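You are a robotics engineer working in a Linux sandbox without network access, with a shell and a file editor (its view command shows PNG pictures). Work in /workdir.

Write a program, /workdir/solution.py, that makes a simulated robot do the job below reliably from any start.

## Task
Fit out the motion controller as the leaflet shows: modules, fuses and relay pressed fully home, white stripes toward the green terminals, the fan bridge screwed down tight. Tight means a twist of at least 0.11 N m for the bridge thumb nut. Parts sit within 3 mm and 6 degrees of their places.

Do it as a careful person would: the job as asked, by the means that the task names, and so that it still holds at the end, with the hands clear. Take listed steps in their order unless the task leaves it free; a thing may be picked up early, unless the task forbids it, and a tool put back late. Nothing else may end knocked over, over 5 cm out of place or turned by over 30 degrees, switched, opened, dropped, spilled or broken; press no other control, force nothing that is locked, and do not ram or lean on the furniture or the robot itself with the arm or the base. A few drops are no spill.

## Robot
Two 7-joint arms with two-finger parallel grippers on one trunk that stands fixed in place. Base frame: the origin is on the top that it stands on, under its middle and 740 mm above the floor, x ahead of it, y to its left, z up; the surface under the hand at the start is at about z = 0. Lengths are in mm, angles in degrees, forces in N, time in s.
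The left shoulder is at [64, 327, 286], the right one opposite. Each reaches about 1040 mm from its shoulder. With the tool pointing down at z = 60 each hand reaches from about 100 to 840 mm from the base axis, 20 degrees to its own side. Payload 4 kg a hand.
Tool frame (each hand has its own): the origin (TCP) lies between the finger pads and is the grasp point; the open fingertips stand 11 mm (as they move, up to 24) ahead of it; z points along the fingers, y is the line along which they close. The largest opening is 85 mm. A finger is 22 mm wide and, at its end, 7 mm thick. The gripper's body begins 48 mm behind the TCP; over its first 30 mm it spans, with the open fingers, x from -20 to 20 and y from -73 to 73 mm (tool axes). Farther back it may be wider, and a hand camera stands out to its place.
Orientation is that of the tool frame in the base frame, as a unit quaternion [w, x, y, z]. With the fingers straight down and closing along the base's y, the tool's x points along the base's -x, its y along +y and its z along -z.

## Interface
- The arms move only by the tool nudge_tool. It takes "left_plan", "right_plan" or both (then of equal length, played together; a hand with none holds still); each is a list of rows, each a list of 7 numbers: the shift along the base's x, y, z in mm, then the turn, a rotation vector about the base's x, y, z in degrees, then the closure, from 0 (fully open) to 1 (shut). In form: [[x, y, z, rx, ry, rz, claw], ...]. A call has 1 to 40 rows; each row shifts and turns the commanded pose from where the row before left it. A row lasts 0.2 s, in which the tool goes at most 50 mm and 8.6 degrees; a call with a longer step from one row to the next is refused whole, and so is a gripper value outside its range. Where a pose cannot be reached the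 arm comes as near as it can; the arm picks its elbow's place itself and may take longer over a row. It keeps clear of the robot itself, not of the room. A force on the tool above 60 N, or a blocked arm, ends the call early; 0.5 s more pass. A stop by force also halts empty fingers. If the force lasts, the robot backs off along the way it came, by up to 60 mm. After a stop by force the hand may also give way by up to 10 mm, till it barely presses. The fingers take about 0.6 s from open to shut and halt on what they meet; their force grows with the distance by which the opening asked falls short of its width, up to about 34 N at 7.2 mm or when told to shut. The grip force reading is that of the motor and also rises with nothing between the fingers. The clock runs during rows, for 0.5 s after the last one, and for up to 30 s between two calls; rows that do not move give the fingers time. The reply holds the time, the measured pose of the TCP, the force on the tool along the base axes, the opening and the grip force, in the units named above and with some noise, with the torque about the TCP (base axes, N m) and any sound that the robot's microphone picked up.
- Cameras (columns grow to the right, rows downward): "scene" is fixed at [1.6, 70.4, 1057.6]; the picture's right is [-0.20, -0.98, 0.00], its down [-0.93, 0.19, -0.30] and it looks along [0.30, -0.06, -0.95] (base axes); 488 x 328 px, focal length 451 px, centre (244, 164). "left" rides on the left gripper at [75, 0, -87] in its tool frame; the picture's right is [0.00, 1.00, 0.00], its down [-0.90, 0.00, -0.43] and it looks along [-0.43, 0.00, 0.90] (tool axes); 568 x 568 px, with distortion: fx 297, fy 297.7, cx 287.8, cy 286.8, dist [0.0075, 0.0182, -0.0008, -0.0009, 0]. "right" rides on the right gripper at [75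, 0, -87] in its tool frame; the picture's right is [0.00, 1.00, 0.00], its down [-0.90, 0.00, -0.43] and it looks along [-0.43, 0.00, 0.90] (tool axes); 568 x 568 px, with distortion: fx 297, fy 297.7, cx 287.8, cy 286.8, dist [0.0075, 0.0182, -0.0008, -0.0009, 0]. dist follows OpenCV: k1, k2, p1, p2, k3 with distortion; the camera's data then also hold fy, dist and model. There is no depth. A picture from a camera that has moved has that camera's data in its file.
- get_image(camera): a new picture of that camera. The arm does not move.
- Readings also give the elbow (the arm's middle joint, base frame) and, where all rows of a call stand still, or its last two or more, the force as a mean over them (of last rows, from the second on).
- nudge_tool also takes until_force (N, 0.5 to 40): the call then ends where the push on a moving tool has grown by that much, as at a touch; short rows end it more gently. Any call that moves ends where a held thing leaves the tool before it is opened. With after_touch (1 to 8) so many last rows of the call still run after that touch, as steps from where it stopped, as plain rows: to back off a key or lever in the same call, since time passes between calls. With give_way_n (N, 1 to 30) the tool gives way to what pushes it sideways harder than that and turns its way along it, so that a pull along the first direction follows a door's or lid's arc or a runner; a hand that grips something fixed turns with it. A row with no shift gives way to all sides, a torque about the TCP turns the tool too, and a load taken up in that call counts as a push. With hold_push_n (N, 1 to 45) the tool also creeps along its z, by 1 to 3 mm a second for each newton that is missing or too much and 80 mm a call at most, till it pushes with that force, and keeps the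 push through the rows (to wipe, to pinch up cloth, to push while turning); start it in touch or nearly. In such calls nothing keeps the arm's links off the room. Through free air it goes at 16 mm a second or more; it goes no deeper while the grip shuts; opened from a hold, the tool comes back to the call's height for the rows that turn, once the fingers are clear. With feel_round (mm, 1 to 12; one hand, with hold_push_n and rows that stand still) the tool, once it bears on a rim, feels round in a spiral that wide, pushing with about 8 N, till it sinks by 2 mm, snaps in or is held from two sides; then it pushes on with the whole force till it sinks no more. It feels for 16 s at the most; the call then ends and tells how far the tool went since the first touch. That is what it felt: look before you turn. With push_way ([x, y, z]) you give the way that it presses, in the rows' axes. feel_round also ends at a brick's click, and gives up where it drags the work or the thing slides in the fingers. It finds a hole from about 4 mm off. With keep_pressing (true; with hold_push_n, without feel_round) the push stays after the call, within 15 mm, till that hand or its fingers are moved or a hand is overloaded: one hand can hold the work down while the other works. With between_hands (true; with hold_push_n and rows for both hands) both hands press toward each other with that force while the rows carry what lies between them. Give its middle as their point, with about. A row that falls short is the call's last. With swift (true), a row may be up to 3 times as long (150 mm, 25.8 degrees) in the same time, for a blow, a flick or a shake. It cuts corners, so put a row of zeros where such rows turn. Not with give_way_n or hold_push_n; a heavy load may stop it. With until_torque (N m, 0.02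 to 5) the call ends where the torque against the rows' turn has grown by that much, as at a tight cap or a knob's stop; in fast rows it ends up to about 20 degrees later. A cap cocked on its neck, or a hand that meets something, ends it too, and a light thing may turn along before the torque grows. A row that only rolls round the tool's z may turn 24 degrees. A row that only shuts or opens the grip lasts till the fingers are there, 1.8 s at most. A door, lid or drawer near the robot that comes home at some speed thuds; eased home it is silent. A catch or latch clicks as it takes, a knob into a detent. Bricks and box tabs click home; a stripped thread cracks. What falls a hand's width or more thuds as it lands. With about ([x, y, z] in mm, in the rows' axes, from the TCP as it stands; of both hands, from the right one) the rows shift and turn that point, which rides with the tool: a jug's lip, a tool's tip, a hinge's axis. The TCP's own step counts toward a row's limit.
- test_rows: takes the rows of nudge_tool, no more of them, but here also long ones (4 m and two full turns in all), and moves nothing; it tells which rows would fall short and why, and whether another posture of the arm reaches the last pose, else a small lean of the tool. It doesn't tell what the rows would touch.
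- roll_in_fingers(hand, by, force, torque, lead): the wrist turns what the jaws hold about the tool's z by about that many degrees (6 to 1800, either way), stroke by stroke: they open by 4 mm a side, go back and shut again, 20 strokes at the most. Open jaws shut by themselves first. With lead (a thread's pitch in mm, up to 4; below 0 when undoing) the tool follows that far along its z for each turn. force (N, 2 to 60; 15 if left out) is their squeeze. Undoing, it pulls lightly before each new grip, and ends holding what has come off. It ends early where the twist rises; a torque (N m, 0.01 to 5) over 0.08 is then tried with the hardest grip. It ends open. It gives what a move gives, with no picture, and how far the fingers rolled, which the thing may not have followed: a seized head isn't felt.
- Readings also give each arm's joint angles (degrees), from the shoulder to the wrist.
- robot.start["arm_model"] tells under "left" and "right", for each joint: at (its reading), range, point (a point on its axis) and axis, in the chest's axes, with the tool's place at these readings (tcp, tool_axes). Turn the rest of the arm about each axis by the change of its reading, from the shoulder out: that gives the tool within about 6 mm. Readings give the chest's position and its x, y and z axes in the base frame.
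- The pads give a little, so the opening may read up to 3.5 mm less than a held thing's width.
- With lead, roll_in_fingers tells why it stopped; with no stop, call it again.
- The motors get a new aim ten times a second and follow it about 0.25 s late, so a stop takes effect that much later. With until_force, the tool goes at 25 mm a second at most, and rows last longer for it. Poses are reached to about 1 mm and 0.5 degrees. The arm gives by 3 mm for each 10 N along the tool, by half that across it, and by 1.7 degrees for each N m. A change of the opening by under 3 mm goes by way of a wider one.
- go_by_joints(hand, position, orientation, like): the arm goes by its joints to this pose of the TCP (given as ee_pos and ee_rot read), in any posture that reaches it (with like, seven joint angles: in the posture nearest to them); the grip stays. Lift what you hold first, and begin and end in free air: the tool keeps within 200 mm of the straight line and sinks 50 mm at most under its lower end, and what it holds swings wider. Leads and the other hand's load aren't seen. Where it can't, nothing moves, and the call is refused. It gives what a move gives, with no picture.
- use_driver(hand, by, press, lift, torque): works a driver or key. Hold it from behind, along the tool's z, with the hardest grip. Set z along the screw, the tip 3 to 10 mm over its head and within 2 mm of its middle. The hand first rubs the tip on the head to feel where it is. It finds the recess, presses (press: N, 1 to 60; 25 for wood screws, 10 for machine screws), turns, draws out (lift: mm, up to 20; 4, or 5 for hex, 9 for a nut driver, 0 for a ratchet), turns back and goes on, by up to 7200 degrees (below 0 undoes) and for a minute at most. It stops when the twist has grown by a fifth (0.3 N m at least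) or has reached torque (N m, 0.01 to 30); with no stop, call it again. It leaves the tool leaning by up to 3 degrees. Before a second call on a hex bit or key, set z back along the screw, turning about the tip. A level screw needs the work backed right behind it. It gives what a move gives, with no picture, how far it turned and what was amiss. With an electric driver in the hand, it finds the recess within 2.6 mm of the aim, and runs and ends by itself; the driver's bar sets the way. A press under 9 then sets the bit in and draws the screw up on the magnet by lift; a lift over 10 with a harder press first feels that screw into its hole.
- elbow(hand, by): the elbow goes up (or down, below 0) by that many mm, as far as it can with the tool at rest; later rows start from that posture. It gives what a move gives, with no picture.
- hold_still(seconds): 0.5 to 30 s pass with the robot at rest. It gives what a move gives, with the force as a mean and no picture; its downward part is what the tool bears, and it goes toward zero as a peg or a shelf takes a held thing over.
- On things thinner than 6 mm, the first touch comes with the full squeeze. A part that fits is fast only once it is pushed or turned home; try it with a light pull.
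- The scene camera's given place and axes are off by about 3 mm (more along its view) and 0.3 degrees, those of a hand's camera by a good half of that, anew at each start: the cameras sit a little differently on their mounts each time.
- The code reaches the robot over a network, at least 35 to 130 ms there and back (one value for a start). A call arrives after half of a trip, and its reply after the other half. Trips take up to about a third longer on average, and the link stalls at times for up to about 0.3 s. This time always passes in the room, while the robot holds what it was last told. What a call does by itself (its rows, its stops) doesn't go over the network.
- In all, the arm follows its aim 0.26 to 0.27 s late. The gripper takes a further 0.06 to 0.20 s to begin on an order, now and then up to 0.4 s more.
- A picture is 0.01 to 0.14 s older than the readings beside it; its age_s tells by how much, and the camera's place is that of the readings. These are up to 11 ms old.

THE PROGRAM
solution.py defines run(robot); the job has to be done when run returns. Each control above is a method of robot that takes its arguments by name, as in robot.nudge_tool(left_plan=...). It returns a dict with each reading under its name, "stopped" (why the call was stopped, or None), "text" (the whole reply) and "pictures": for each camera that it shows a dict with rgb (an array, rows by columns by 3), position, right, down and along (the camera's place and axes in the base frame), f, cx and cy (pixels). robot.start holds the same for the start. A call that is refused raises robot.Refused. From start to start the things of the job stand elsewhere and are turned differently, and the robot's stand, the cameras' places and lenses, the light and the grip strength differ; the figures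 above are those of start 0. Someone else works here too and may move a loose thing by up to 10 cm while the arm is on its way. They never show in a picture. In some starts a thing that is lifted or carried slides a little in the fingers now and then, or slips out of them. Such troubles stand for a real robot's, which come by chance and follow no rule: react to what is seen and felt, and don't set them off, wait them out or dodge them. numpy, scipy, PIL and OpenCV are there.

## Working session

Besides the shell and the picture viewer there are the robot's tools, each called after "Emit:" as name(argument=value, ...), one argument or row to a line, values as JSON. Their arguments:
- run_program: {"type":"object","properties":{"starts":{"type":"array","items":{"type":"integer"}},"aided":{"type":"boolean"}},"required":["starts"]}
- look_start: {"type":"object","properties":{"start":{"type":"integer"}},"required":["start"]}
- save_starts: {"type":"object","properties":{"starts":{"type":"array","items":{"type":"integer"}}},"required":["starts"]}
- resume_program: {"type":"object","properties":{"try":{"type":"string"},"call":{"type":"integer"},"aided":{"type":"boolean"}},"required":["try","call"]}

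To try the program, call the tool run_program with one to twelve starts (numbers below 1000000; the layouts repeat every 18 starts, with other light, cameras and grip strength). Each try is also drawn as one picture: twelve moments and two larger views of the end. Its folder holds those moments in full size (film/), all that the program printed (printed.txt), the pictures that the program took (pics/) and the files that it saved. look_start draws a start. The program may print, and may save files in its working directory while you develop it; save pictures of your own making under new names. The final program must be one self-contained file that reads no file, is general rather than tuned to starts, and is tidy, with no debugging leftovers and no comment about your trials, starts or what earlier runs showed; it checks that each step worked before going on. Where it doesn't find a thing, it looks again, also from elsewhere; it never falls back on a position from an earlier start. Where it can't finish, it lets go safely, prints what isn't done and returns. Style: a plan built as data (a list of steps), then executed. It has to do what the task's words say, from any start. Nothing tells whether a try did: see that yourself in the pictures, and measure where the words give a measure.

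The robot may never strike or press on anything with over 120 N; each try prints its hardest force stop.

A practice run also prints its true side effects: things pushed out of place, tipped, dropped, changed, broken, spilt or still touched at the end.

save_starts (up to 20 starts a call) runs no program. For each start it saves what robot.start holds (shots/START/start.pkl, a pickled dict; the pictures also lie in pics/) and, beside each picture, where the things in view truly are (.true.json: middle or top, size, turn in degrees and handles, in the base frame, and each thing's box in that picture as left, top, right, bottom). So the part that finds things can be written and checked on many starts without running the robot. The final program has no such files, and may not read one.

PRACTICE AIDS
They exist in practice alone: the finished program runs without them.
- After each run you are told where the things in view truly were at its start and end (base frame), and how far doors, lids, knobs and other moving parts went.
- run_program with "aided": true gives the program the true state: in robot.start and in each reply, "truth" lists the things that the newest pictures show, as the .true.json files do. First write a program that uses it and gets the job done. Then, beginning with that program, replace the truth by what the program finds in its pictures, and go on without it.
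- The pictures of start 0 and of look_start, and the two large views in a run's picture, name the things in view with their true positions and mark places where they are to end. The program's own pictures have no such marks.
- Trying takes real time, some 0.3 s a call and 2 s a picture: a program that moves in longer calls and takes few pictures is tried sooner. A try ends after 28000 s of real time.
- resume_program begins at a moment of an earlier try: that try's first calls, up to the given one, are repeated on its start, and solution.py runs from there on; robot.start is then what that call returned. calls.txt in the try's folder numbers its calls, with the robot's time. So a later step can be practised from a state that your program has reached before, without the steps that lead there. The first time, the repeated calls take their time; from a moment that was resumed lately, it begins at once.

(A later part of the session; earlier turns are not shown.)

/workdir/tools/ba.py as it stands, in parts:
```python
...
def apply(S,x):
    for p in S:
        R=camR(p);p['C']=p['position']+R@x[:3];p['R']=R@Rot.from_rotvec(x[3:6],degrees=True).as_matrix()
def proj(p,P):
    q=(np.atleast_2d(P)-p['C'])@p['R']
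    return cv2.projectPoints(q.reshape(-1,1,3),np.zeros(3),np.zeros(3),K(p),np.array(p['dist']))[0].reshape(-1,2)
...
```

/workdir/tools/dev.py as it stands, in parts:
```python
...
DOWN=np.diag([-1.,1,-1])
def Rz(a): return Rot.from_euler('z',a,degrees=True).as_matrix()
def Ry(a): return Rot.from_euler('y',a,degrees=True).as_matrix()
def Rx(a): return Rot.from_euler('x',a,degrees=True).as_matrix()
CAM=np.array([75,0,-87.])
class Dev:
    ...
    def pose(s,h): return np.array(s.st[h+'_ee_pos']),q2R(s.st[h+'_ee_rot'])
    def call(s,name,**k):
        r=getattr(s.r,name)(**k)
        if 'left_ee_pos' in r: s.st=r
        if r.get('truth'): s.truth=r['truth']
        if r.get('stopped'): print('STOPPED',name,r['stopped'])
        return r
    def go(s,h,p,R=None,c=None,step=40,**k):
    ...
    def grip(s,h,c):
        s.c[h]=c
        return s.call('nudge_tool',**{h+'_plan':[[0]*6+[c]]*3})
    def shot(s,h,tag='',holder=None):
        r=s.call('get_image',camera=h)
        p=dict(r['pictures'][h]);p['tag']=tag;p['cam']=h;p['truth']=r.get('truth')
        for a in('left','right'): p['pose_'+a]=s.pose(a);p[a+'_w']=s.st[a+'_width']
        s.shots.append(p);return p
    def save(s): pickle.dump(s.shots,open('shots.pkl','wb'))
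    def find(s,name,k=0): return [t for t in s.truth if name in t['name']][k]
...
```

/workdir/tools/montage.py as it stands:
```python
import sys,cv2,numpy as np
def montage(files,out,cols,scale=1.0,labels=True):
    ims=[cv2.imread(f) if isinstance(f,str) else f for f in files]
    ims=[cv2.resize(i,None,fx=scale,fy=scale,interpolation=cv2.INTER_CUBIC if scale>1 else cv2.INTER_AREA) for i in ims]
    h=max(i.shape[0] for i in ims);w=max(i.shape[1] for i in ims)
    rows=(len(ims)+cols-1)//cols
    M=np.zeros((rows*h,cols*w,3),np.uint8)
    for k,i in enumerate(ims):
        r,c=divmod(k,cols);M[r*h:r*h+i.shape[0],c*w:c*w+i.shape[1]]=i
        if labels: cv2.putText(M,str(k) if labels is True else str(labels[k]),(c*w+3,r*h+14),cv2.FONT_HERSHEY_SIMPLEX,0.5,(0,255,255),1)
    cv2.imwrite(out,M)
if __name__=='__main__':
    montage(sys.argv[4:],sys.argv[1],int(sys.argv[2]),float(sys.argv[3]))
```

```bash
cd /workdir; cat >> tools/ba.py <<'E'
def ortho(p,O,A,z,xs,ys):
    X,Y=np.meshgrid(xs,ys);P=O+np.c_[X.ravel(),Y.ravel(),np.full(X.size,z)]@A.T
    uv=proj(p,P).astype(np.float32).reshape(*X.shape,2)
    return cv2.remap(p['rgb'],uv[...,0],uv[...,1],cv2.INTER_CUBIC)
E
python3 - <<'E'
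import sys;sys.path.insert(0,'tools')
from ba import *
S=pickle.load(open('runs/004_start0/shots.pkl','rb'))[:13]
apply(S,np.array([1.6,0,-2,-.14,.31,.16]))
O=np.array([303,44,0.]);A=Rz(-177)
def best(x0,x1,y0,y1,zs,views=(0,1,2,3,4,5,7,8)):
    out=[]
    for z in zs:
        I=[]
        for v in views:
            uv=proj(S[v],O+A@[(x0+x1)/2,(y0+y1)/2,z])[0]
            if not(20<uv[1]<(430 if 200<uv[0]<370 else 310)): continue
            g=ortho(S[v],O,A,z,np.arange(x0,x1,.3),np.arange(y0,y1,.3)).astype(float).sum(2);g-=g.mean();g/=np.linalg.norm(g);I.append(g)
        out.append(np.linalg.norm(np.mean(I,0)))
    k=np.argmax(out);return round(zs[k],2),round(out[k],2)
print('label',[best(x-10,x+10,2,14,np.arange(5,20,.1)) for x in(-64,-32,0,32,64)])
print('term',[best(x-10,x+10,56,61,np.arange(15,30,.1)) for x in(-64,-32,0,32,64)])
print('sock',[best(x-9,x+9,24,38,np.arange(15,30,.1)) for x in(-64,-32,0,32,64)])
print('table',best(-100,0,-90,-75,np.arange(-3,3,.1)),best(0,100,75,100,np.arange(-3,3,.1)))
xs=np.arange(-110,110,1/7);ys=np.arange(75,-75,-1/7)
im=np.hstack([ortho(S[v],O,A,20,xs[a:b],ys) for v,a,b in((3,0,450),(2,450,1050),(1,1050,2000))])
im=(255*np.clip(im/170,0,1)**.7).astype(np.uint8)[...,::-1].copy()
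for x in range(-100,101,10): cv2.putText(im,str(x),((x+110)*7-10,20),0,.4,(0,0,255));cv2.line(im,((x+110)*7,22),((x+110)*7,32),(0,0,255))
for y in range(-70,71,10): cv2.putText(im,str(y),(0,(75-y)*7+4),0,.4,(0,0,255));cv2.line(im,(25,(75-y)*7),(35,(75-y)*7),(0,0,255))
cv2.imwrite('tmp/m.png',im)
E
```

```text
label [(np.float64(12.8), np.float64(0.94)), (np.float64(12.8), np.float64(0.94)), (np.float64(12.7), np.float64(0.94)), (np.float64(12.7), np.float64(0.95)), (np.float64(12.7), np.float64(0.94))]
term [(np.float64(22.6), np.float64(0.96)), (np.float64(22.5), np.float64(0.95)), (np.float64(22.4), np.float64(0.95)), (np.float64(22.4), np.float64(0.95)), (np.float64(22.3), np.float64(0.96))]
sock [(np.float64(21.2), np.float64(0.67)), (np.float64(21.5), np.float64(0.76)), (np.float64(21.2), np.float64(0.75)), (np.float64(21.2), np.float64(0.73)), (np.float64(21.0), np.float64(0.85))]
table (np.float64(1.9), np.float64(0.95)) (np.float64(0.7), np.float64(0.84))
```

View /workdir/tmp/m.png

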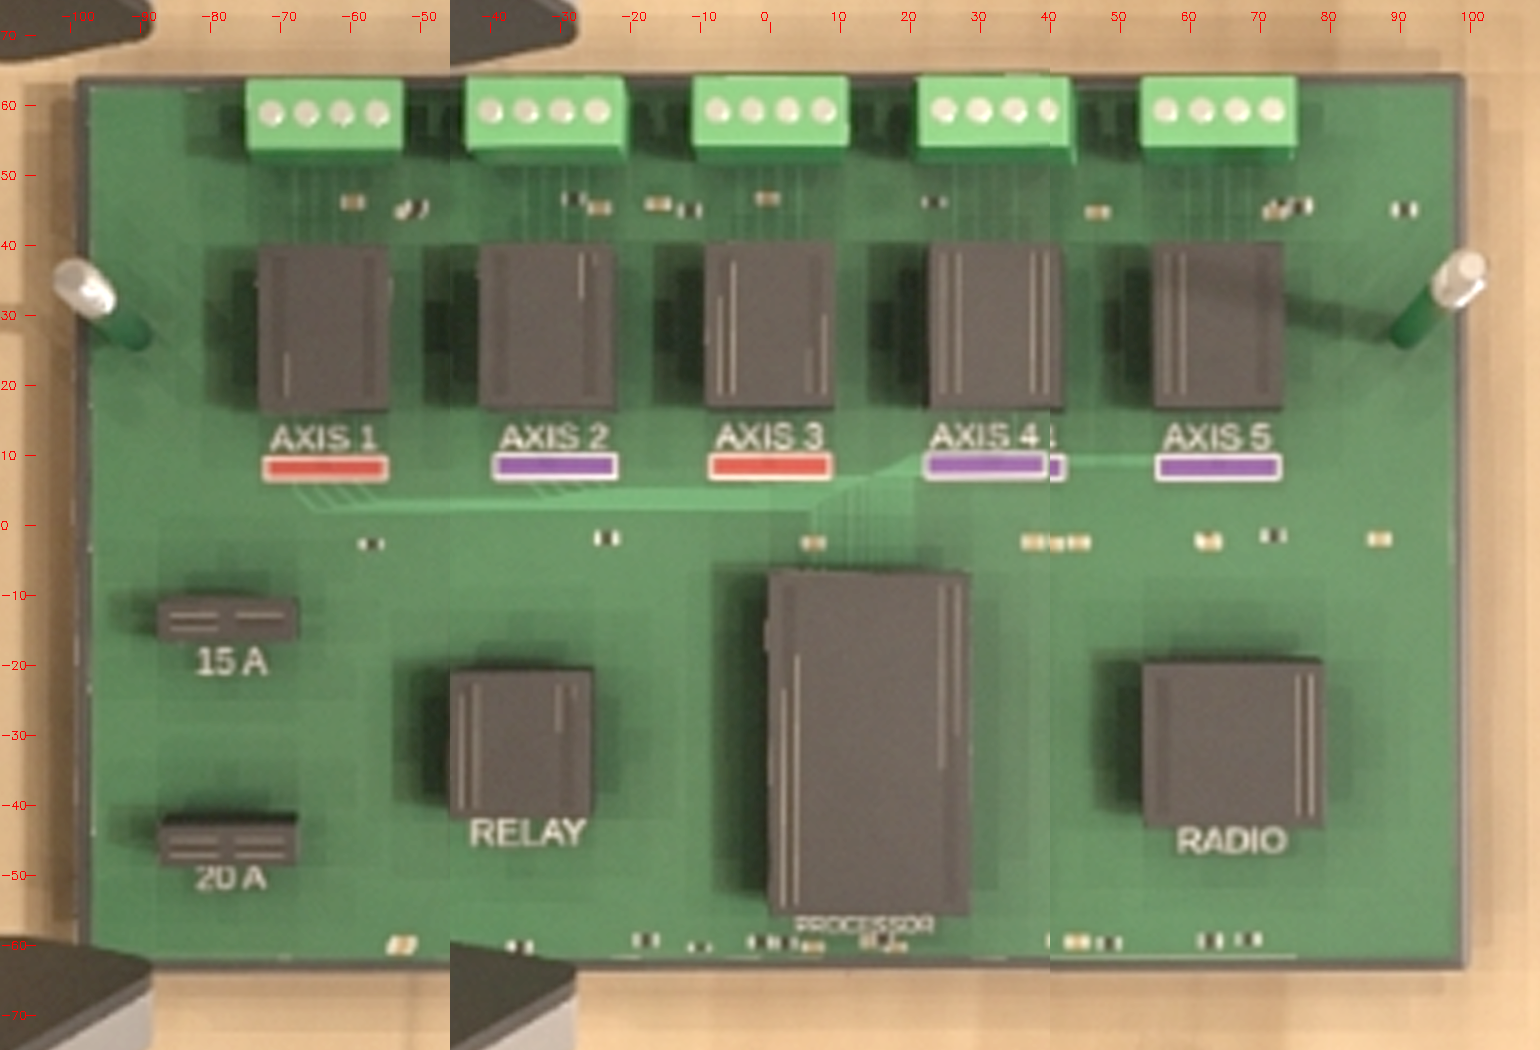

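```bash
cd /workdir; cat > solution.py <<'E'
import sys;sys.path.insert(0,'/workdir/tools')
from dev import *
def run(robot):
    d=Dev(robot);T=list(d.truth)
    h='left'
    d.go('right',[400,-250,250],DOWN)
    for c in(0,.3,.53,.65,.76,.88,1):
        d.go(h,[330,500,32],DOWN,c=c)
        d.shot(h,'fing')
        r=d.go(h,[330,500,5],step=1,until_force=3)
        r=d.call('hold_still',seconds=.5)
        print(c,r['left_width'],r['left_ee_pos'],r['left_mean force'])
    d.go(h,[330,500,120],DOWN,c=.4)
    def show(name,k,yaw,z,c0):
        t=[t for t in T if name in t['name']][k];p=np.array(t['centre'])
        a=(t['yaw']+yaw+90)%180-90
        R=Rz(a)@DOWN
        d.go(h,[p[0],p[1],120],R,c=c0);d.go(h,[p[0],p[1],z],R);r=d.grip(h,1);print(name,r['left_width'],r['left_gripper_force'])
        d.go(h,[p[0],p[1],130],R);d.shot(h,name+' held')
        Rl=Rx(-90)@DOWN   # pointing -y
        P=np.array([450,60,260.])
        d.go(h,P+[0,40,0],Rl)
        Rr=Ry(-64.5)@DOWN@Rz(180)
        Rr=Rz(0)@Ry(25.5)@DOWN
        part=P+[0,-(z-p[2]),0]
        for roll in(0,45,90,-45,-90):
            Rl2=Rl@Rz(roll+90)
            d.go(h,P+[0,0,0],Rl2)
            if roll==0:
                Rr=np.c_[[0,0,1],[0,-1,0],[1,0,0]].astype(float) # pointing +x, camera above
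                Rr=Rz(25)@Rr
                ax=Rr@np.array([-0.1,0,1.])
                d.go('right',part-ax*62-Rr@CAM+[0,-80,0],Rr)
                d.go('right',part-ax*62-Rr@CAM,Rr)
            d.shot('right',name+str(roll))
        d.go('right',part-ax*62-Rr@CAM+[0,-80,0],Rr)
        d.go(h,P+[0,60,0],Rl)
        d.go(h,[p[0],p[1],130],R);d.go(h,[p[0],p[1],z+.5],R);d.grip(h,c0);d.go(h,[p[0],p[1],130],R)
        d.save()
    show('purple',1,0,40,.5)
    show('yellow',0,0,25,.5)
    show('relay',0,0,42,.4)
    show('processor',0,90,36,.4)
    show('radio',0,90,37,.5)
E
```

```text
(no output)
```

Emit:
run_program(
  starts=[0],
  aided=true,
)

```text
start 0: the program ran to its end; ended at 206 s after 150 calls; force stops 0; side effects: none; picture: runs/005_start0/film.png
truly, at the start (base frame, mm): motion controller middle [303.0, 44.0, 29.0], turned -177.0 degrees; brass spacer middle [466.0, 53.0, 15.0], turned -88.0 degrees; brass spacer middle [418.0, -168.0, 23.0], turned -166.0 degrees; fan bridge middle [388.0, -303.0, 12.0], turned -148.0 degrees; red driver module middle [347.0, 171.0, 11.0], turned -174.0 degrees; purple driver module middle [445.0, 103.0, 11.0], turned -149.0 degrees; red driver module middle [459.0, 173.0, 11.0], turned -95.0 degrees; purple driver module middle [178.0, 371.0, 11.0], turned 111.0 degrees; purple driver module middle [466.0, 14.0, 11.0], turned 164.0 degrees; blue fuse middle [366.0, 246.0, 11.0], turned -56.0 degrees; yellow fuse middle [410.0, 435.0, 3.0], turned 139.0 degrees; relay middle [227.0, 429.0, 15.0], turned -58.0 degrees; processor module middle [467.0, 271.0, 10.0], turned 165.0 degrees; radio module middle [237.0, 145.0, 10.0], turned 73.0 degrees; bridge thumb nut middle [201.0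, -78.0, 8.0], turned 173.0 degrees; bridge thumb nut middle [333.0, -81.0, 10.0], turned -20.0 degrees
truly, at the end (base frame, mm): motion controller middle [303.0, 44.0, 29.0], turned -177.0 degrees; brass spacer middle [466.0, 53.0, 15.0], turned -88.0 degrees; brass spacer middle [418.0, -168.0, 23.0], turned -166.0 degrees; fan bridge middle [388.0, -303.0, 12.0], turned -148.0 degrees; red driver module middle [347.0, 171.0, 11.0], turned -174.0 degrees; purple driver module middle [445.0, 103.0, 11.0], turned -149.0 degrees; red driver module middle [459.0, 173.0, 11.0], turned -95.0 degrees; purple driver module middle [178.0, 371.0, 11.0], turned 111.0 degrees; purple driver module middle [466.0, 14.0, 11.0], turned 164.0 degrees; blue fuse middle [366.0, 246.0, 11.0], turned -56.0 degrees; yellow fuse middle [403.0, 426.0, 3.0], turned 139.0 degrees; processor module middle [467.0, 273.0, 10.0], turned 165.0 degrees; radio module middle [239.0, 144.0, 10.0], turned 73.0 degrees; bridge thumb nut middle [201.0, -78.0, 8.0], turned 173.0 degrees; bridge thumb nut middle [333.0, -81.0, 10.0], turned -20.0 degrees; module board middle [338.0, 290.0, 8.0], turned -90.0 degrees
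ort right [473. -36. 191.] [468.6 -91.1 210.1] time_s: 188.8
left_ee_pos: [452.2, 81.9, 261.8]
left_ee_rot: [0.298, 0.295, 0.65, -0.634]
left_wrist_force: [0.5, 0.6, -0.3]
left_torque: [0.0, -0.02, 0.0]
left_width: 16.7
left_gripper_force: 34.1
left_joint angles: [132.6, -122.3, 60.0, 118.5, 63.6, 50.8, 174.0]
left_elbow: [308.9, 587.3, 66.5]
ri
short right [473.  44. 191.] [470.3 -88.5 209. ] time_s: 189.5
left_ee_pos: [452.2, 81.9, 261.8]
left_ee_rot: [0.298, 0.295, 0.65, -0.633]
left_wrist_force: [1.3, 0.1, -0.1]
left_torque: [0.01, 0.01, 0.01]
left_width: 16.7
left_gripper_force: 33.4
left_joint angles: [132.6, -122.3, 60.0, 118.5, 63.6, 50.8, 174.0]
left_elbow: [308.9, 587.3, 66.5]
r
STOPPED nudge_tool stopped in row 2 (left hand): the arm was blocked (upper arm on something outside); the commanded pose is now the measured one
short left [450.  60. 260.] [454.3  85.4 275. ] time_s: 191.3
left_ee_pos: [454.3, 85.4, 275.0]
left_ee_rot: [0.314, 0.31, 0.649, -0.62]
left_wrist_force: [-0.1, -0.2, -0.1]
left_torque: [-0.01, -0.02, 0.01]
left_width: 16.7
left_gripper_force: 33.9
left_joint angles: [133.4, -120.7, 57.3, 118.7, 64.6, 51.8, 173.3]
left_elbow: [315.3, 589.6, 77.8
STOPPED nudge_tool stopped in row 2 (left hand): the arm was blocked; the commanded pose is now the measured one
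short left [450.  60. 260.] [454.7  87.5 275.7] time_s: 192.3
left_ee_pos: [454.7, 87.5, 275.7]
left_ee_rot: [0.341, 0.338, 0.64, -0.6]
left_wrist_force: [0.5, 0.8, 0.0]
left_torque: [0.02, 0.01, 0.0]
left_width: 16.7
left_gripper_force: 33.4
left_joint angles: [135.3, -122.4, 53.0, 119.0, 67.7, 55.7, 174.9]
left_elbow: [319.8, 577.8, 64.8]
left 
STOPPED nudge_tool stopped in row 3 (left hand): the arm was blocked (upper arm on something outside); the commanded pose is now the measured one
short left [450.  60. 260.] [455.2  74.2 267.9] time_s: 193.5
left_ee_pos: [455.2, 74.2, 267.9]
left_ee_rot: [0.301, 0.3, 0.658, -0.622]
left_wrist_force: [-0.2, -0.1, -0.1]
left_torque: [-0.04, 0.0, 0.01]
left_width: 16.7
left_gripper_force: 33.9
left_joint angles: [135.9, -122.4, 55.6, 118.8, 68.2, 53.4, 169.2]
left_elbow: [322.3, 573.8, 69.5]

short right [473. -36. 191.] [471.5 -87.6 209. ] time_s: 196.8
left_ee_pos: [450.5, 60.3, 259.9]
left_ee_rot: [-0.003, -0.001, -0.706, 0.708]
left_wrist_force: [0.7, -0.7, 0.1]
left_torque: [0.0, -0.02, 0.0]
left_width: 16.7
left_gripper_force: 34.2
left_joint angles: [130.9, -115.7, 71.6, 119.0, 56.3, 38.2, 132.8]
left_elbow: [315.6, 613.6, 109.1
```

```bash
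cd /workdir; grep -E "^(0|1|[a-z]+ [0-9]|STOP|short)" runs/005_start0/printed.txt | cut -c1-110 | head -40; python3 - <<'E'
import sys;sys.path.insert(0,'tools')
from dev import *
from montage import montage
S=pickle.load(open('runs/005_start0/shots.pkl','rb'))
S2=[s for s in S if s['tag']!='fing']
montage([s['rgb'][:,:,::-1].copy() for s in S2[:12]],'tmp/m.png',6,.45,[s['tag'] for s in S2])
E
```

```text
STOPPED nudge_tool stopped in row 24 (left hand): the force on the tool changed by as much as was asked; the c
0 85.1 [332.3, 500.7, 10.8] [-0.18, -0.18, 0.28]
STOPPED nudge_tool stopped in row 16 (left hand): the force on the tool changed by as much as was asked; the c
0.3 59.2 [329.5, 501.1, 19.0] [-0.17, 0.14, 0.13]
STOPPED nudge_tool stopped in row 11 (left hand): the force on the tool changed by as much as was asked; the c
0.53 40.5 [330.5, 499.2, 22.5] [0.0, 0.19, 0.26]
STOPPED nudge_tool stopped in row 11 (left hand): the force on the tool changed by as much as was asked; the c
0.65 29.2 [329.7, 500.1, 23.4] [0.11, -0.47, 0.38]
STOPPED nudge_tool stopped in row 9 (left hand): the force on the tool changed by as much as was asked; the co
0.76 20.3 [329.9, 500.1, 24.0] [-0.12, 0.05, 0.01]
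STOPPED nudge_tool stopped in row 10 (left hand): the force on the tool changed by as much as was asked; the c
0.88 10.5 [330.3, 500.4, 24.3] [0.03, -0.23, 0.21]
STOPPED nudge_tool stopped in row 11 (left hand): the force on the tool changed by as much as was asked; the c
1 0.0 [330.2, 499.4, 23.7] [0.23, -0.05, 0.23]
short left [178. 371. 120.] [241.1 425.6 119.4] time_s: 46.1
short left [178. 371.  40.] [241.2 425.8 119.6] time_s: 46.9
purple 0.3 26.7
short left [178. 371. 130.] [241.2 425.8 119.6] time_s: 49.2
STOPPED nudge_tool stopped in row 8 (left hand): the arm was blocked (upper arm on something outside); the com
short left [450.  60. 260.] [451.7  80.8 262. ] time_s: 55.1
short right [473. -38. 191.] [ 448.5 -107.6  210.9] time_s: 59.3
short right [473.  42. 191.] [ 450.6 -106.2  210.8] time_s: 60.4
STOPPED nudge_tool stopped in row 2 (left hand): the arm was blocked (upper arm on something outside); the com
short left [450.  60. 260.] [455.3  87.  276. ] time_s: 62.2
STOPPED nudge_tool stopped in row 2 (left hand): the arm was blocked (upper arm on something outside); the com
short left [450.  60. 260.] [456.2  89.2 277.2] time_s: 63.2
STOPPED nudge_tool stopped in row 3 (left hand): the arm was blocked (upper arm on something outside); the com
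short left [450.  60. 260.] [457.5  79.1 272.8] time_s: 65.2
short right [473. -38. 191.] [ 453.3 -105.2  211.1] time_s: 68.7
short left [178. 371. 130.] [210.3 342.2 144.4] time_s: 73.7
short left [178. 371.  40.] [210.6 341.7 144.5] time_s: 74.4
short left [178. 371. 130.] [210.6 341.7 144.4] time_s: 76.8
yellow 0.0 23.8
STOPPED nudge_tool stopped in row 3 (left hand): the held thing left the tool; the commanded pose is now the m
short left [410. 435. 130.] [409.7 435.1  58.9] time_s: 83.2
short left [450. 100. 260.] [448.7  97.3 259.3] time_s: 86.9
STOPPED nudge_tool stopped in row 8 (left hand): the arm was blocked (upper arm on something outside); the com
short left [450.  60. 260.] [450.4  82.4 260.8] time_s: 89.1
short right [473. -31. 191.] [ 454.3 -104.4  211. ] time_s: 89.9
short right [473.  49. 191.] [ 456.6 -101.9  210.9] time_s: 90.7
```

View /workdir/tmp/m.png

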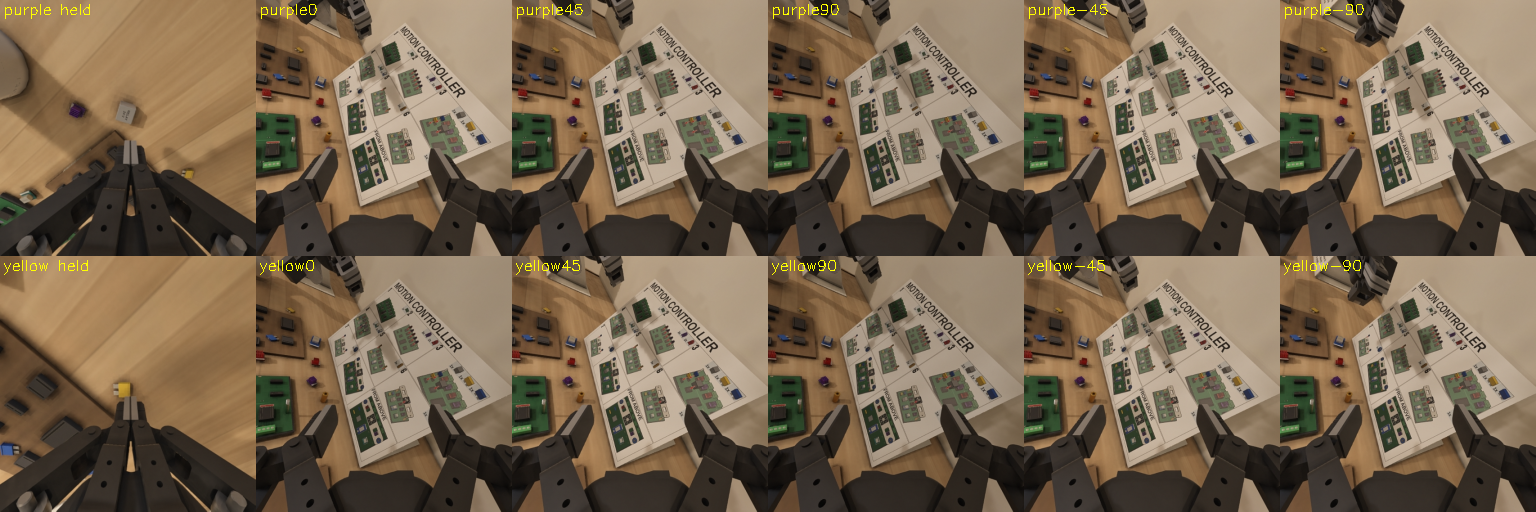

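View /workdir/runs/005_start0/film.png

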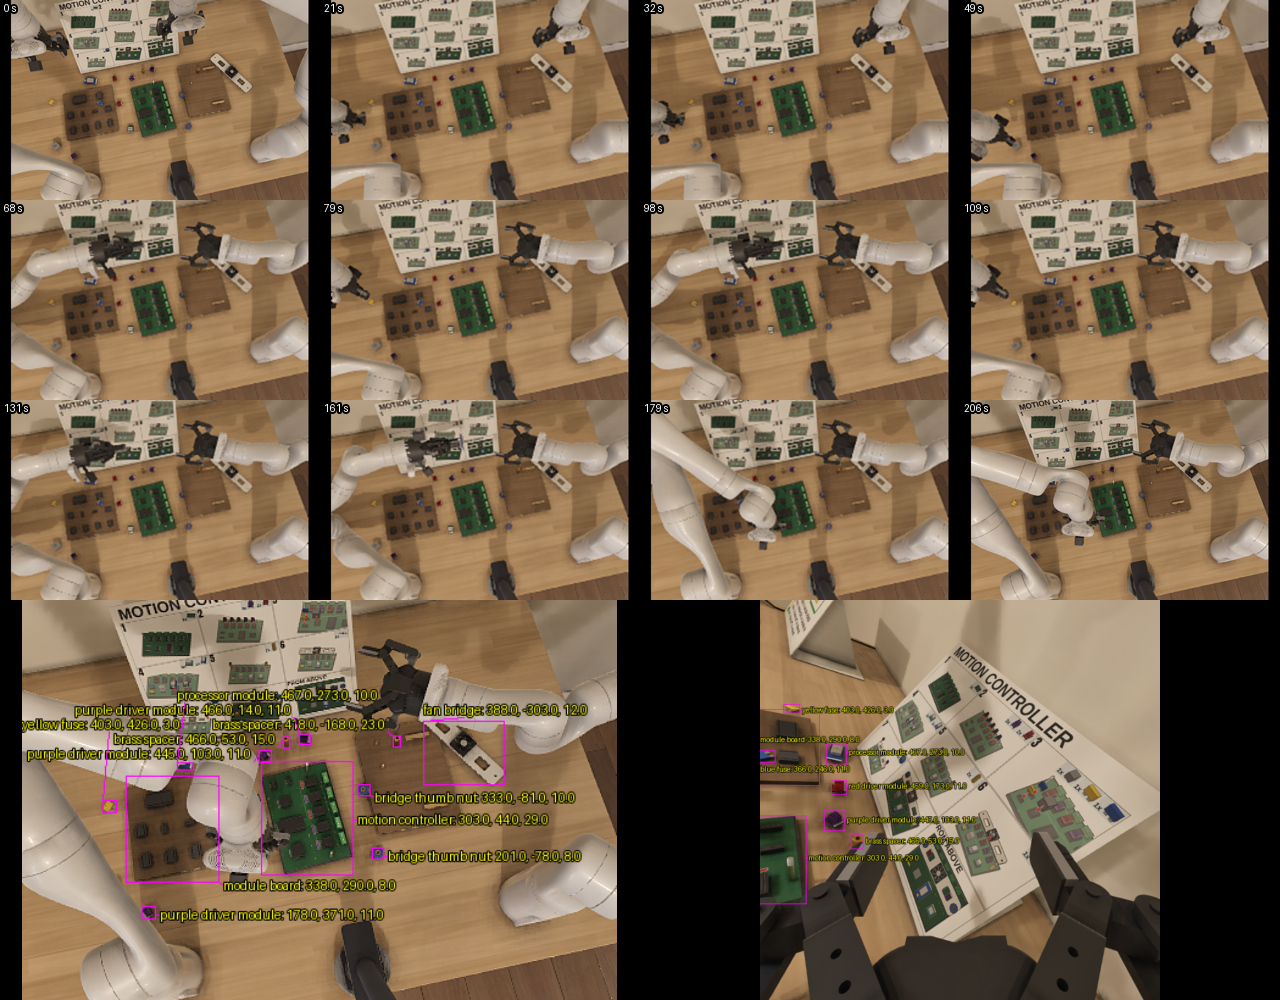

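```bash
cd /workdir; ls -l --time-style=full-iso runs/005_start0/solution.py runs/005_start0/printed.txt runs/005_start0/film.png | cut -c30-; cat > tools/kin.py <<'E'
from dev import *
class Arm:
    def __init__(s,m,chest):
        s.at=np.array(m['at']);s.lim=np.array(m['range']);s.pt=np.array(m['point'])+chest
        s.ax=np.array(m['axis']);s.ax/=np.linalg.norm(s.ax,axis=1)[:,None]
        s.tcp=np.array(m['tcp'])+chest;s.R=np.array(m['tool_axes']).T
    def fk(s,q):
        R=np.eye(3);t=np.zeros(3);P=[];A=[]
        for i in range(7):
            P.append(R@s.pt[i]+t);A.append(R@s.ax[i])
            r=Rot.from_rotvec(s.ax[i]*(q[i]-s.at[i]),degrees=True).as_matrix()
            t=t+R@(s.pt[i]-r@s.pt[i]);R=R@r
        return R@s.tcp+t,R@s.R,np.array(P),np.array(A)
E
python3 - <<'E'
import sys;sys.path.insert(0,'tools')
from kin import *
np.set_printoptions(suppress=True,linewidth=150,precision=3)
for i in(0,1):
  s=pickle.load(open(f'shots/{i}/start.pkl','rb'))
  for h in('left','right'):
    a=Arm(s['arm_model'][h],s['chest position'])
    p,R,P,A=a.fk(np.zeros(7));print(h,p,R.round(2).tolist());print(np.c_[P.round(1),A])
E
```

```text
706 1970-01-01 00:00:00.000000000 +0000 runs/005_start0/film.png
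489 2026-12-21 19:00:53.512572787 +0000 runs/005_start0/printed.txt
808 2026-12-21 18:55:46.761776389 +0000 runs/005_start0/solution.py
left [  60.001  328.693 1330.528] [[-1.0, 0.0, -0.0], [-0.0, -1.0, 0.0], [-0.0, 0.0, 1.0]]
[[  60.   330.1  157.6    0.     0.    -1. ]
 [  60.   335.5  285.9   -0.     1.     0. ]
 [  60.   341.8  496.3   -0.     0.     1. ]
 [  60.   335.4  706.7   -0.     1.    -0. ]
 [  60.   329.1  915.1    0.     0.     1. ]
 [  60.   329.  1021.    -0.     1.    -0. ]
 [  60.   328.7 1188.5   -0.     0.     1. ]]
right [  59.971 -328.415 1330.593] [[-1.0, -0.0, -0.0], [0.0, -1.0, 0.0], [-0.0, 0.0, 1.0]]
[[  60.  -329.9  157.6    0.     0.     1. ]
 [  60.  -335.3  285.9    0.     1.     0. ]
 [  60.  -341.7  496.2    0.    -0.    -1. ]
 [  60.  -335.3  706.7    0.     1.    -0. ]
 [  59.9 -328.9  915.1    0.    -0.    -1. ]
 [  59.9 -328.7 1021.1    0.     1.    -0. ]
 [  59.9 -328.5 1188.6    0.    -0.    -1. ]]
left [  59.814  328.721 1330.676] [[-1.0, 0.0, -0.0], [-0.0, -1.0, 0.0], [-0.0, 0.0, 1.0]]
[[  60.   330.1  157.7    0.     0.    -1. ]
 [  60.   335.5  286.    -0.     1.     0. ]
 [  60.   341.8  496.4   -0.    -0.     1. ]
 [  59.9  335.4  706.8    0.     1.    -0. ]
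 [  59.8  329.1  915.3   -0.    -0.     1. ]
 [  59.9  328.9 1021.2   -0.     1.    -0. ]
 [  59.8  328.7 1188.6   -0.     0.     1. ]]
right [  60.247 -328.502 1330.729] [[-1.0, 0.0, 0.0], [-0.0, -1.0, 0.0], [0.0, 0.0, 1.0]]
[[  60.  -329.9  157.7    0.     0.     1. ]
 [  60.  -335.3  286.    -0.     1.     0. ]
 [  60.  -341.7  496.5   -0.     0.    -1. ]
 [  60.  -335.2  706.8   -0.     1.     0. ]
 [  60.1 -328.9  915.2   -0.     0.    -1. ]
 [  60.1 -328.7 1021.2   -0.     1.    -0. ]
 [  60.2 -328.5 1188.6   -0.    -0.    -1. ]]
```

```bash
cd /workdir; cat >> tools/kin.py <<'E'
    L1,L2,L3=420.8,314.3,309.6
    def setup(s):
        p,R,P,A=s.fk(np.zeros(7));s.S=np.array([P[0,0],P[0,1],P[1,2]]);s.sg=np.sign(A.sum(1));return s
    def ik(s,p,R,psi):
        W=p-s.L3*R[:,2];v=W-s.S;d=np.linalg.norm(v);n=v/d
        c=(d*d-s.L1**2-s.L2**2)/(2*s.L1*s.L2)
        if abs(c)>1: return []
        q4=np.arccos(c);a=(s.L1**2-s.L2**2+d*d)/(2*d);r=np.sqrt(s.L1**2-a*a)
        up=np.array([0,0,1.])-n*n[2];up/=np.linalg.norm(up);sd=np.cross(n,up)
        E=s.S+a*n+r*(np.cos(np.radians(psi))*up+np.sin(np.radians(psi))*sd)
        u=(E-s.S)/s.L1;f=(W-E)/s.L2;y=np.cross(u,f);y/=np.linalg.norm(y)
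        R3=np.c_[np.cross(y,u),y,u];Rw=(R3@Ry(np.degrees(q4))).T@R@np.diag([-1,-1,1.])
        def zyz(M):
            e=np.degrees([np.arctan2(M[1,2],M[0,2]),np.arccos(np.clip(M[2,2],-1,1)),np.arctan2(M[2,1],-M[2,0])])
            return [e,np.array([e[0]+180,-e[1],e[2]+180])]
        return [((np.r_[a,np.degrees(q4),b]*s.sg+180)%360-180) for a in zyz(R3) for b in zyz(Rw)]
    def swivel(s,q):
        p,R,P,A=s.fk(q);n=P[5]-s.S;n/=np.linalg.norm(n);up=np.array([0,0,1.])-n*n[2];up/=np.linalg.norm(up);sd=np.cross(n,up)
        e=P[3]-s.S;return np.degrees(np.arctan2(e@sd,e@up))
    def best(s,p,R,q0,w=.1):
        c=[]
        for psi in range(-70,71,5):
            for q in s.ik(p,R,psi):
                m=np.min(np.minimum(q-s.lim[:,0],s.lim[:,1]-q))
                if m>2: c.append((-min(m,25)+.2*abs(psi)+w*np.abs(q-q0).max(),psi,m,q))
        return min(c,key=lambda t:t[0]) if c else None
class KDev(Dev):
    def __init__(s,robot):
        super().__init__(robot)
        s.arm={h:Arm(robot.start['arm_model'][h],robot.start['chest position']).setup() for h in('left','right')}
    def q(s,h): return np.array(s.st[h+'_joint angles'])
    def jgo(s,h,p,R,w=.1,v=True):
        b=s.arm[h].best(np.array(p,float),R,s.q(h),w);t=s.st['time_s']
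        if b is None: print('no ik',h,p);return False
        try: r=s.call('go_by_joints',hand=h,position=list(map(float,p)),orientation=R2q(R),like=b[3].tolist())
        except s.r.Refused as e: print('refused',h,p,b[3].round(),s.q(h),e);return False
        if v: print('jgo',h,np.round(p),'psi',b[1],round(s.arm[h].swivel(s.q(h))),'dq',(s.q(h)-b[3]).round(),'q',b[3].round(),'t',round(r['time_s']-t,1),'err',(s.pose(h)[0]-p).round(1))
        return True
E
cat > solution.py <<'E'
import sys,time;sys.path.insert(0,'/workdir/tools')
from kin import *
def run(robot):
    print('t0',time.time())
    d=KDev(robot)
    def rep(h,t): print(t,h,d.pose(h)[0],d.q(h).round(),'psi',round(d.arm[h].swivel(d.q(h))),d.st['time_s'])
    rep('left','start');rep('right','start')
    h='left'
    d.jgo('right',[380,-330,250],Rz(-90)@DOWN)
    d.jgo(h,[350,200,200],Rz(90)@DOWN)
    d.go(h,[350,200,90]);rep(h,'down')
    d.go(h,[350,-50,120]);rep(h,'side')
    d.go(h,[350,200,120]);rep(h,'back')
    d.jgo(h,[350,200,200],Rz(-90)@DOWN,w=0)
    d.go(h,[350,200,90]);rep(h,'down')
    d.go(h,[350,200,200],Rz(-150)@DOWN);rep(h,'turn')
    P=np.array([350,0,260.])
    Rl=Rx(-45)@DOWN@Rz(90);Rr=Rx(45)@DOWN@Rz(180)
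    print(Rl.round(2),Rr.round(2))
    d.grip('left',.77);d.grip('right',.8)
    d.jgo('left',P-Rl[:,2]*24,Rl,w=0.02);d.jgo('right',P-Rr[:,2]*120,Rr,w=0.02)
    for g in(80,60,50,44,40,37):
        d.go('right',P-Rr[:,2]*g,Rr);print(g,d.pose('right')[0],(P-Rr[:,2]*g).round(1),d.st['right_wrist_force'])
    d.shot('right');d.shot('left');d.save()
    print('t1',time.time())
E
```

```text
(no output)
```

Emit:
run_program(
  starts=[0,1],
)

```text
start 0: the program ran to its end; ended at 48 s after 20 calls; force stops 0; side effects: none; picture: runs/006_start0/film.png
truly, at the start (base frame, mm): motion controller middle [303.0, 44.0, 29.0], turned -177.0 degrees; brass spacer middle [466.0, 53.0, 15.0], turned -88.0 degrees; brass spacer middle [418.0, -168.0, 23.0], turned -166.0 degrees; fan bridge middle [388.0, -303.0, 12.0], turned -148.0 degrees; red driver module middle [347.0, 171.0, 11.0], turned -174.0 degrees; purple driver module middle [445.0, 103.0, 11.0], turned -149.0 degrees; red driver module middle [459.0, 173.0, 11.0], turned -95.0 degrees; purple driver module middle [178.0, 371.0, 11.0], turned 111.0 degrees; purple driver module middle [466.0, 14.0, 11.0], turned 164.0 degrees; blue fuse middle [366.0, 246.0, 11.0], turned -56.0 degrees; yellow fuse middle [410.0, 435.0, 3.0], turned 139.0 degrees; relay middle [227.0, 429.0, 15.0], turned -58.0 degrees; processor module middle [467.0, 271.0, 10.0], turned 165.0 degrees; radio module middle [237.0, 145.0, 10.0], turned 73.0 degrees; bridge thumb nut middle [201.0, -78.0, 8.0], turned 173.0 degrees; bridge thumb nut middle [333.0, -81.0, 10.0], turned -20.0 degrees
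truly, at the end (base frame, mm): motion controller middle [303.0, 44.0, 29.0], turned -177.0 degrees; brass spacer middle [466.0, 53.0, 15.0], turned -88.0 degrees; brass spacer middle [418.0, -168.0, 23.0], turned -166.0 degrees; fan bridge middle [388.0, -303.0, 12.0], turned -148.0 degrees; red driver module middle [347.0, 171.0, 11.0], turned -174.0 degrees; purple driver module middle [445.0, 103.0, 11.0], turned -149.0 degrees; red driver module middle [459.0, 173.0, 11.0], turned -95.0 degrees; purple driver module middle [178.0, 371.0, 11.0], turned 111.0 degrees; purple driver module middle [466.0, 14.0, 11.0], turned 164.0 degrees; blue fuse middle [366.0, 246.0, 11.0], turned -56.0 degrees; yellow fuse middle [410.0, 435.0, 3.0], turned 139.0 degrees; relay middle [227.0, 429.0, 15.0], turned -58.0 degrees; processor module middle [467.0, 271.0, 10.0], turned 165.0 degrees; radio module middle [237.0, 145.0, 10.0], turned 73.0 degrees; bridge thumb nut middle [201.0, -78.0, 8.0], turned 173.0 degrees; bridge thumb nut middle [333.0, -81.0, 10.0], turned -20.0 degrees
t0 1797879884.2052562
start left [435.2 325.9 318.5] [124. -43.  77.  96.  42.  95. 132.] psi -63 0.0
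start right [452.9 -80.8 271.9] [ 14.  26. -29.  83.  12.  74. 137.] psi 15 0.0
jgo right [ 380 -330  250] psi 0 2 dq [-4.  0. -4. -0.  0. -0. -1.] q [ -0.   6.   0. 112.   0.  63.  90.] t 3.2 err [ 0.  -0.2  0.1]
jgo left [350 200 200] psi 10 9 dq [ 3. -1.  3.  1.  1. -0. -0.] q [ 60.  12.  43. 118. -10.  53.  78.] t 3.5 err [-0.4 -0.3  0. ]
down left [350.5 200.1  89.7] [ 50.  25.  34. 129. -26.  33.  94.] psi 14 8.3
side left [348.3 -48.8 119.6] [ 76.  38.  36.  97. -27.  54.  61.] psi 21 10.7
back left [351.2 200.1 120. ] [ 55.  21.  40. 127. -22.  39.  90.] psi 14 13.1
jgo left [350 200 200] psi 0 0 dq [ 2.  0.  3. -0. -1.  0.  2.] q [  24.    9.    0.  118.    0.   52. -114.] t 11.1 err [ 0.  -0.5 -0.1]
down left [349.7 198.3  90.9] [  24.   23.    0.  128.   -0.   30. -114.] psi -1 25.8
short left [350 200 200] [350.3 203.3 199.8] time_s: 28.3
left_ee_pos: [350.3, 203.3, 199.8]
left_ee_rot: [0.0, 0.965, 0.26, 0.002]
left_wrist_force: [-0.1, 0.6, -0.1]
left_mean force: [0.17, -0.15, 0.14]
left_torque: [0.02, 0.01, -0.01]
left_width: 85.1
left_gripper_force: 0.1
left_joint angles: [11.8, 9.7, -13.4, 118.2, 3.0, 52.2, -57.0]
lef
turn left [350.3 203.3 199.8] [ 12.  10. -13. 118.   3.  52. -57.] psi -4 28.3
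[[-0.    1.    0.  ]
 [ 0.71  0.   -0.71]
 [-0.71 -0.   -0.71]] [[ 1.    0.    0.  ]
 [ 0.   -0.71  0.71]
 [ 0.   -0.71 -0.71]]
jgo left [350.  17. 277.] psi 0 -1 dq [-2.  0. -2. -0.  0. -0.  0.] q [ 18.   9.   0. 122. -60.  51. -68.] t 4.0 err [-0.2 -0.1 -0.1]
jgo right [350. -85. 345.] psi 0 1 dq [-5.  0. -5.  0.  0. -0.  0.] q [  5.   2.   0. 115. -50.  68.  17.] t 4.5 err [-0.2  0.4 -0.3]
80 [349.4 -57.4 317.5] [350.  -56.6 316.6] [0.5, 0.3, 0.0]
60 [350.2 -41.7 301.7] [350.  -42.4 302.4] [0.1, -0.9, -0.4]
50 [349.4 -35.7 295.2] [350.  -35.4 295.4] [0.0, -0.1, -0.2]
44 [351.  -31.5 291.3] [350.  -31.1 291.1] [0.2, 0.3, -0.1]
40 [350.2 -27.9 288. ] [350.  -28.3 288.3] [-0.3, 0.2, -0.7]
37 [349.2 -26.6 285.9] [350.  -26.2 286.2] [1.1, 0.0, -0.3]
t1 1797879937.1062453

start 1: the program ran to its end; ended at 48 s after 20 calls; force stops 0; side effects: none; picture: runs/006_start1/film.png
truly, at the start (base frame, mm): motion controller middle [376.0, -154.0, 29.0], turned -110.0 degrees; brass spacer middle [225.0, -285.0, 15.0], turned 42.0 degrees; brass spacer middle [231.0, -167.0, 15.0], turned -16.0 degrees; fan bridge middle [434.0, -469.0, 15.0], turned 43.0 degrees; red driver module middle [471.0, 52.0, 11.0], turned 63.0 degrees; purple driver module middle [271.0, 248.0, 10.0], turned -164.0 degrees; red driver module middle [167.0, -155.0, 11.0], turned -28.0 degrees; purple driver module middle [217.0, -40.0, 11.0], turned 135.0 degrees; purple driver module middle [221.0, 111.0, 11.0], turned 143.0 degrees; blue fuse middle [310.0, 152.0, 11.0], turned -73.0 degrees; yellow fuse middle [446.0, 6.0, 3.0], turned -147.0 degrees; relay middle [222.0, -101.0, 15.0], turned -150.0 degrees; processor module middle [408.0, 206.0, 13.0], turned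 134.0 degrees; radio module middle [227.0, 175.0, 10.0], turned 168.0 degrees; bridge thumb nut middle [194.0, -403.0, 8.0], turned 25.0 degrees; bridge thumb nut middle [182.0, -227.0, 8.0], turned 18.0 degrees
truly, at the end (base frame, mm): motion controller middle [376.0, -154.0, 29.0], turned -110.0 degrees; brass spacer middle [225.0, -285.0, 15.0], turned 42.0 degrees; brass spacer middle [231.0, -167.0, 15.0], turned -16.0 degrees; fan bridge middle [434.0, -469.0, 15.0], turned 43.0 degrees; red driver module middle [471.0, 52.0, 11.0], turned 63.0 degrees; purple driver module middle [271.0, 248.0, 10.0], turned -164.0 degrees; red driver module middle [167.0, -155.0, 11.0], turned -28.0 degrees; purple driver module middle [217.0, -40.0, 11.0], turned 135.0 degrees; purple driver module middle [221.0, 111.0, 11.0], turned 143.0 degrees; blue fuse middle [310.0, 152.0, 11.0], turned -73.0 degrees; yellow fuse middle [446.0, 6.0, 3.0], turned -147.0 degrees; relay middle [222.0, -101.0, 15.0], turned -150.0 degrees; processor module middle [408.0, 206.0, 13.0], turned 134.0 degrees; radio module middle [227.0, 175.0, 10.0], turned 168.0 degrees; bridge thumb nut middle [194.0, -403.0, 8.0], turned 25.0 degrees; bridge thumb nut middle [182.0, -227.0, 8.0], turned 18.0 degrees
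t0 1797879884.221551
start left [537.9  77.7 342.1] [ 16.  35. -25.  55.  14.  93. 144.] psi -19 0.0
start right [ 427.5 -335.8  285.5] [121. -44.  79. 101.  43.  89. 133.] psi 60 0.0
jgo right [ 380 -330  250] psi 10 9 dq [-10.   0.  -7.   2.   1.  -0.   2.] q [131.  -9. 124. 112.   9.  63.  80.] t 3.4 err [ 0.1  0.2 -0.5]
jgo left [350 200 200] psi 0 -2 dq [-4.  0. -5.  0.  1. -0. -1.] q [ 24.   9.   0. 118.   0.  52.  66.] t 4.7 err [ 0.1  0.5 -0.4]
down left [350.5 199.7  90.4] [ 23.  23.  -1. 128.   1.  29.  64.] psi -2 9.7
side left [348.8 -50.7 119.3] [52. 34. -1. 96.  1. 50. 37.] psi -2 12.2
back left [349.5 200.7 121.7] [ 24.  18.   0. 126.   0.  36.  66.] psi -1 14.6
jgo left [350 200 200] psi 0 -1 dq [ 2. -0.  3.  0. -0. -0.  1.] q [  24.    9.    0.  118.    0.   52. -114.] t 9.8 err [ 0.1  0.  -0.4]
down left [349.6 199.7  90.3] [  24.   23.    0.  128.    0.   29. -114.] psi -1 26.1
turn left [349.9 199.9 200. ] [ 12.  10. -14. 118.   3.  53. -58.] psi -4 28.7
[[-0.    1.    0.  ]
 [ 0.71  0.   -0.71]
 [-0.71 -0.   -0.71]] [[ 1.    0.    0.  ]
 [ 0.   -0.71  0.71]
 [ 0.   -0.71 -0.71]]
jgo left [350.  17. 277.] psi 0 -1 dq [-0. -0. -1.  0.  0. -0. -0.] q [ 18.   9.   0. 122. -60.  51. -68.] t 4.0 err [-0.3 -0.3 -0.2]
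jgo right [350. -85. 345.] psi -5 0 dq [ 6. -4.  4.  2.  3. -3. -3.] q [ 70.   4.  69. 116. -52.  71.  20.] t 4.1 err [-0.4  0.2  0.3]
80 [351.6 -56.8 316.1] [350.  -56.6 316.6] [-0.1, 1.0, -0.5]
60 [348.8 -42.5 302.2] [350.  -42.4 302.4] [-0.8, 0.1, 0.2]
50 [350.4 -35.3 296. ] [350.  -35.4 295.4] [0.2, 0.7, -0.3]
44 [349.8 -31.2 290.8] [350.  -31.1 291.1] [-0.6, 0.0, 0.3]
40 [350.4 -27.8 288.4] [350.  -28.3 288.3] [0.1, -0.2, -0.3]
37 [349.9 -26.8 286.3] [350.  -26.2 286.2] [0.6, -0.5, 0.9]
t1 1797879937.9551466
```

```bash
cd /workdir; cat > solution.py <<'E'
import sys,time;sys.path.insert(0,'/workdir/tools')
from kin import *
def run(robot):
    d=KDev(robot);T=list(d.truth)
    def show(h,name,near,yaw,z,c0):
        o='left' if h=='right' else 'right';s=1 if h=='left' else -1
        t=min([t for t in T if name in t['name']],key=lambda t:np.linalg.norm(np.array(t['centre'][:2])-near));p=np.array(t['centre'])
        a=(t['yaw']+yaw-90*s+90)%180-90+90*s
        R=Rz(a)@DOWN
        d.jgo(o,[350,-s*150,330],Rz(-90*s)@DOWN,v=0)
        d.jgo(h,[p[0],p[1],130],R,v=0);d.grip(h,c0);d.shot(h,name+' before');d.go(h,[p[0],p[1],z],R);r=d.grip(h,1);w=r[h+'_width']
        d.go(h,[p[0],p[1],130],R);d.shot(h,name+' held')
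        P=np.array([330,20*s,250.])
        Rl=Rx(-80*s)@DOWN@Rz(90*s)
        d.jgo(h,P-Rl[:,2]*(z-p[2]),Rl,w=.02,v=0)
        Rr=Rz(-90*s)@DOWN
        d.jgo(o,P+[0,-10*s,58]-Rr@CAM,Rr,v=0)
        for roll in(0,45,90,135,180):
            d.go(h,P-Rl[:,2]*(z-p[2]),Rl@Rz(roll*s))
            d.shot(o,name+str(roll))
        d.go(h,P-Rl[:,2]*(z-p[2]),Rl@Rz(90*s));d.go(h,P-Rl[:,2]*(z-p[2]),Rl)
        d.go(o,P+[0,-60*s,70]-Rr@CAM,Rr)
        R2=Rx(45*s)@Rr
        d.go(o,P-R2[:,2]*58-R2@CAM,R2);d.shot(o,name+'under')
        d.go(o,P+[0,-100*s,70]-Rr@CAM,Rr)
        print(name,w,d.st[h+'_width'])
        d.jgo(h,[p[0],p[1],130],R,v=0);d.go(h,[p[0],p[1],z+.5],R);d.grip(h,c0);d.go(h,[p[0],p[1],130],R)
        d.save()
    k=round(d.find('motion')['centre'][1])
    if k==0:
        show('left','relay',[469,235],0,44,.4)
        show('left','blue',[236,128],90,24.8,.55)
    if k==-154:
        show('left','red',[471,52],0,38,.5)
        show('left','radio',[227,175],0,37,.5)
    if k==-100:
        show('left','processor',[357,160],90,46,.4)
        show('right','nut',[407,-317],0,42,.5)
E
```

```text
(no output)
```

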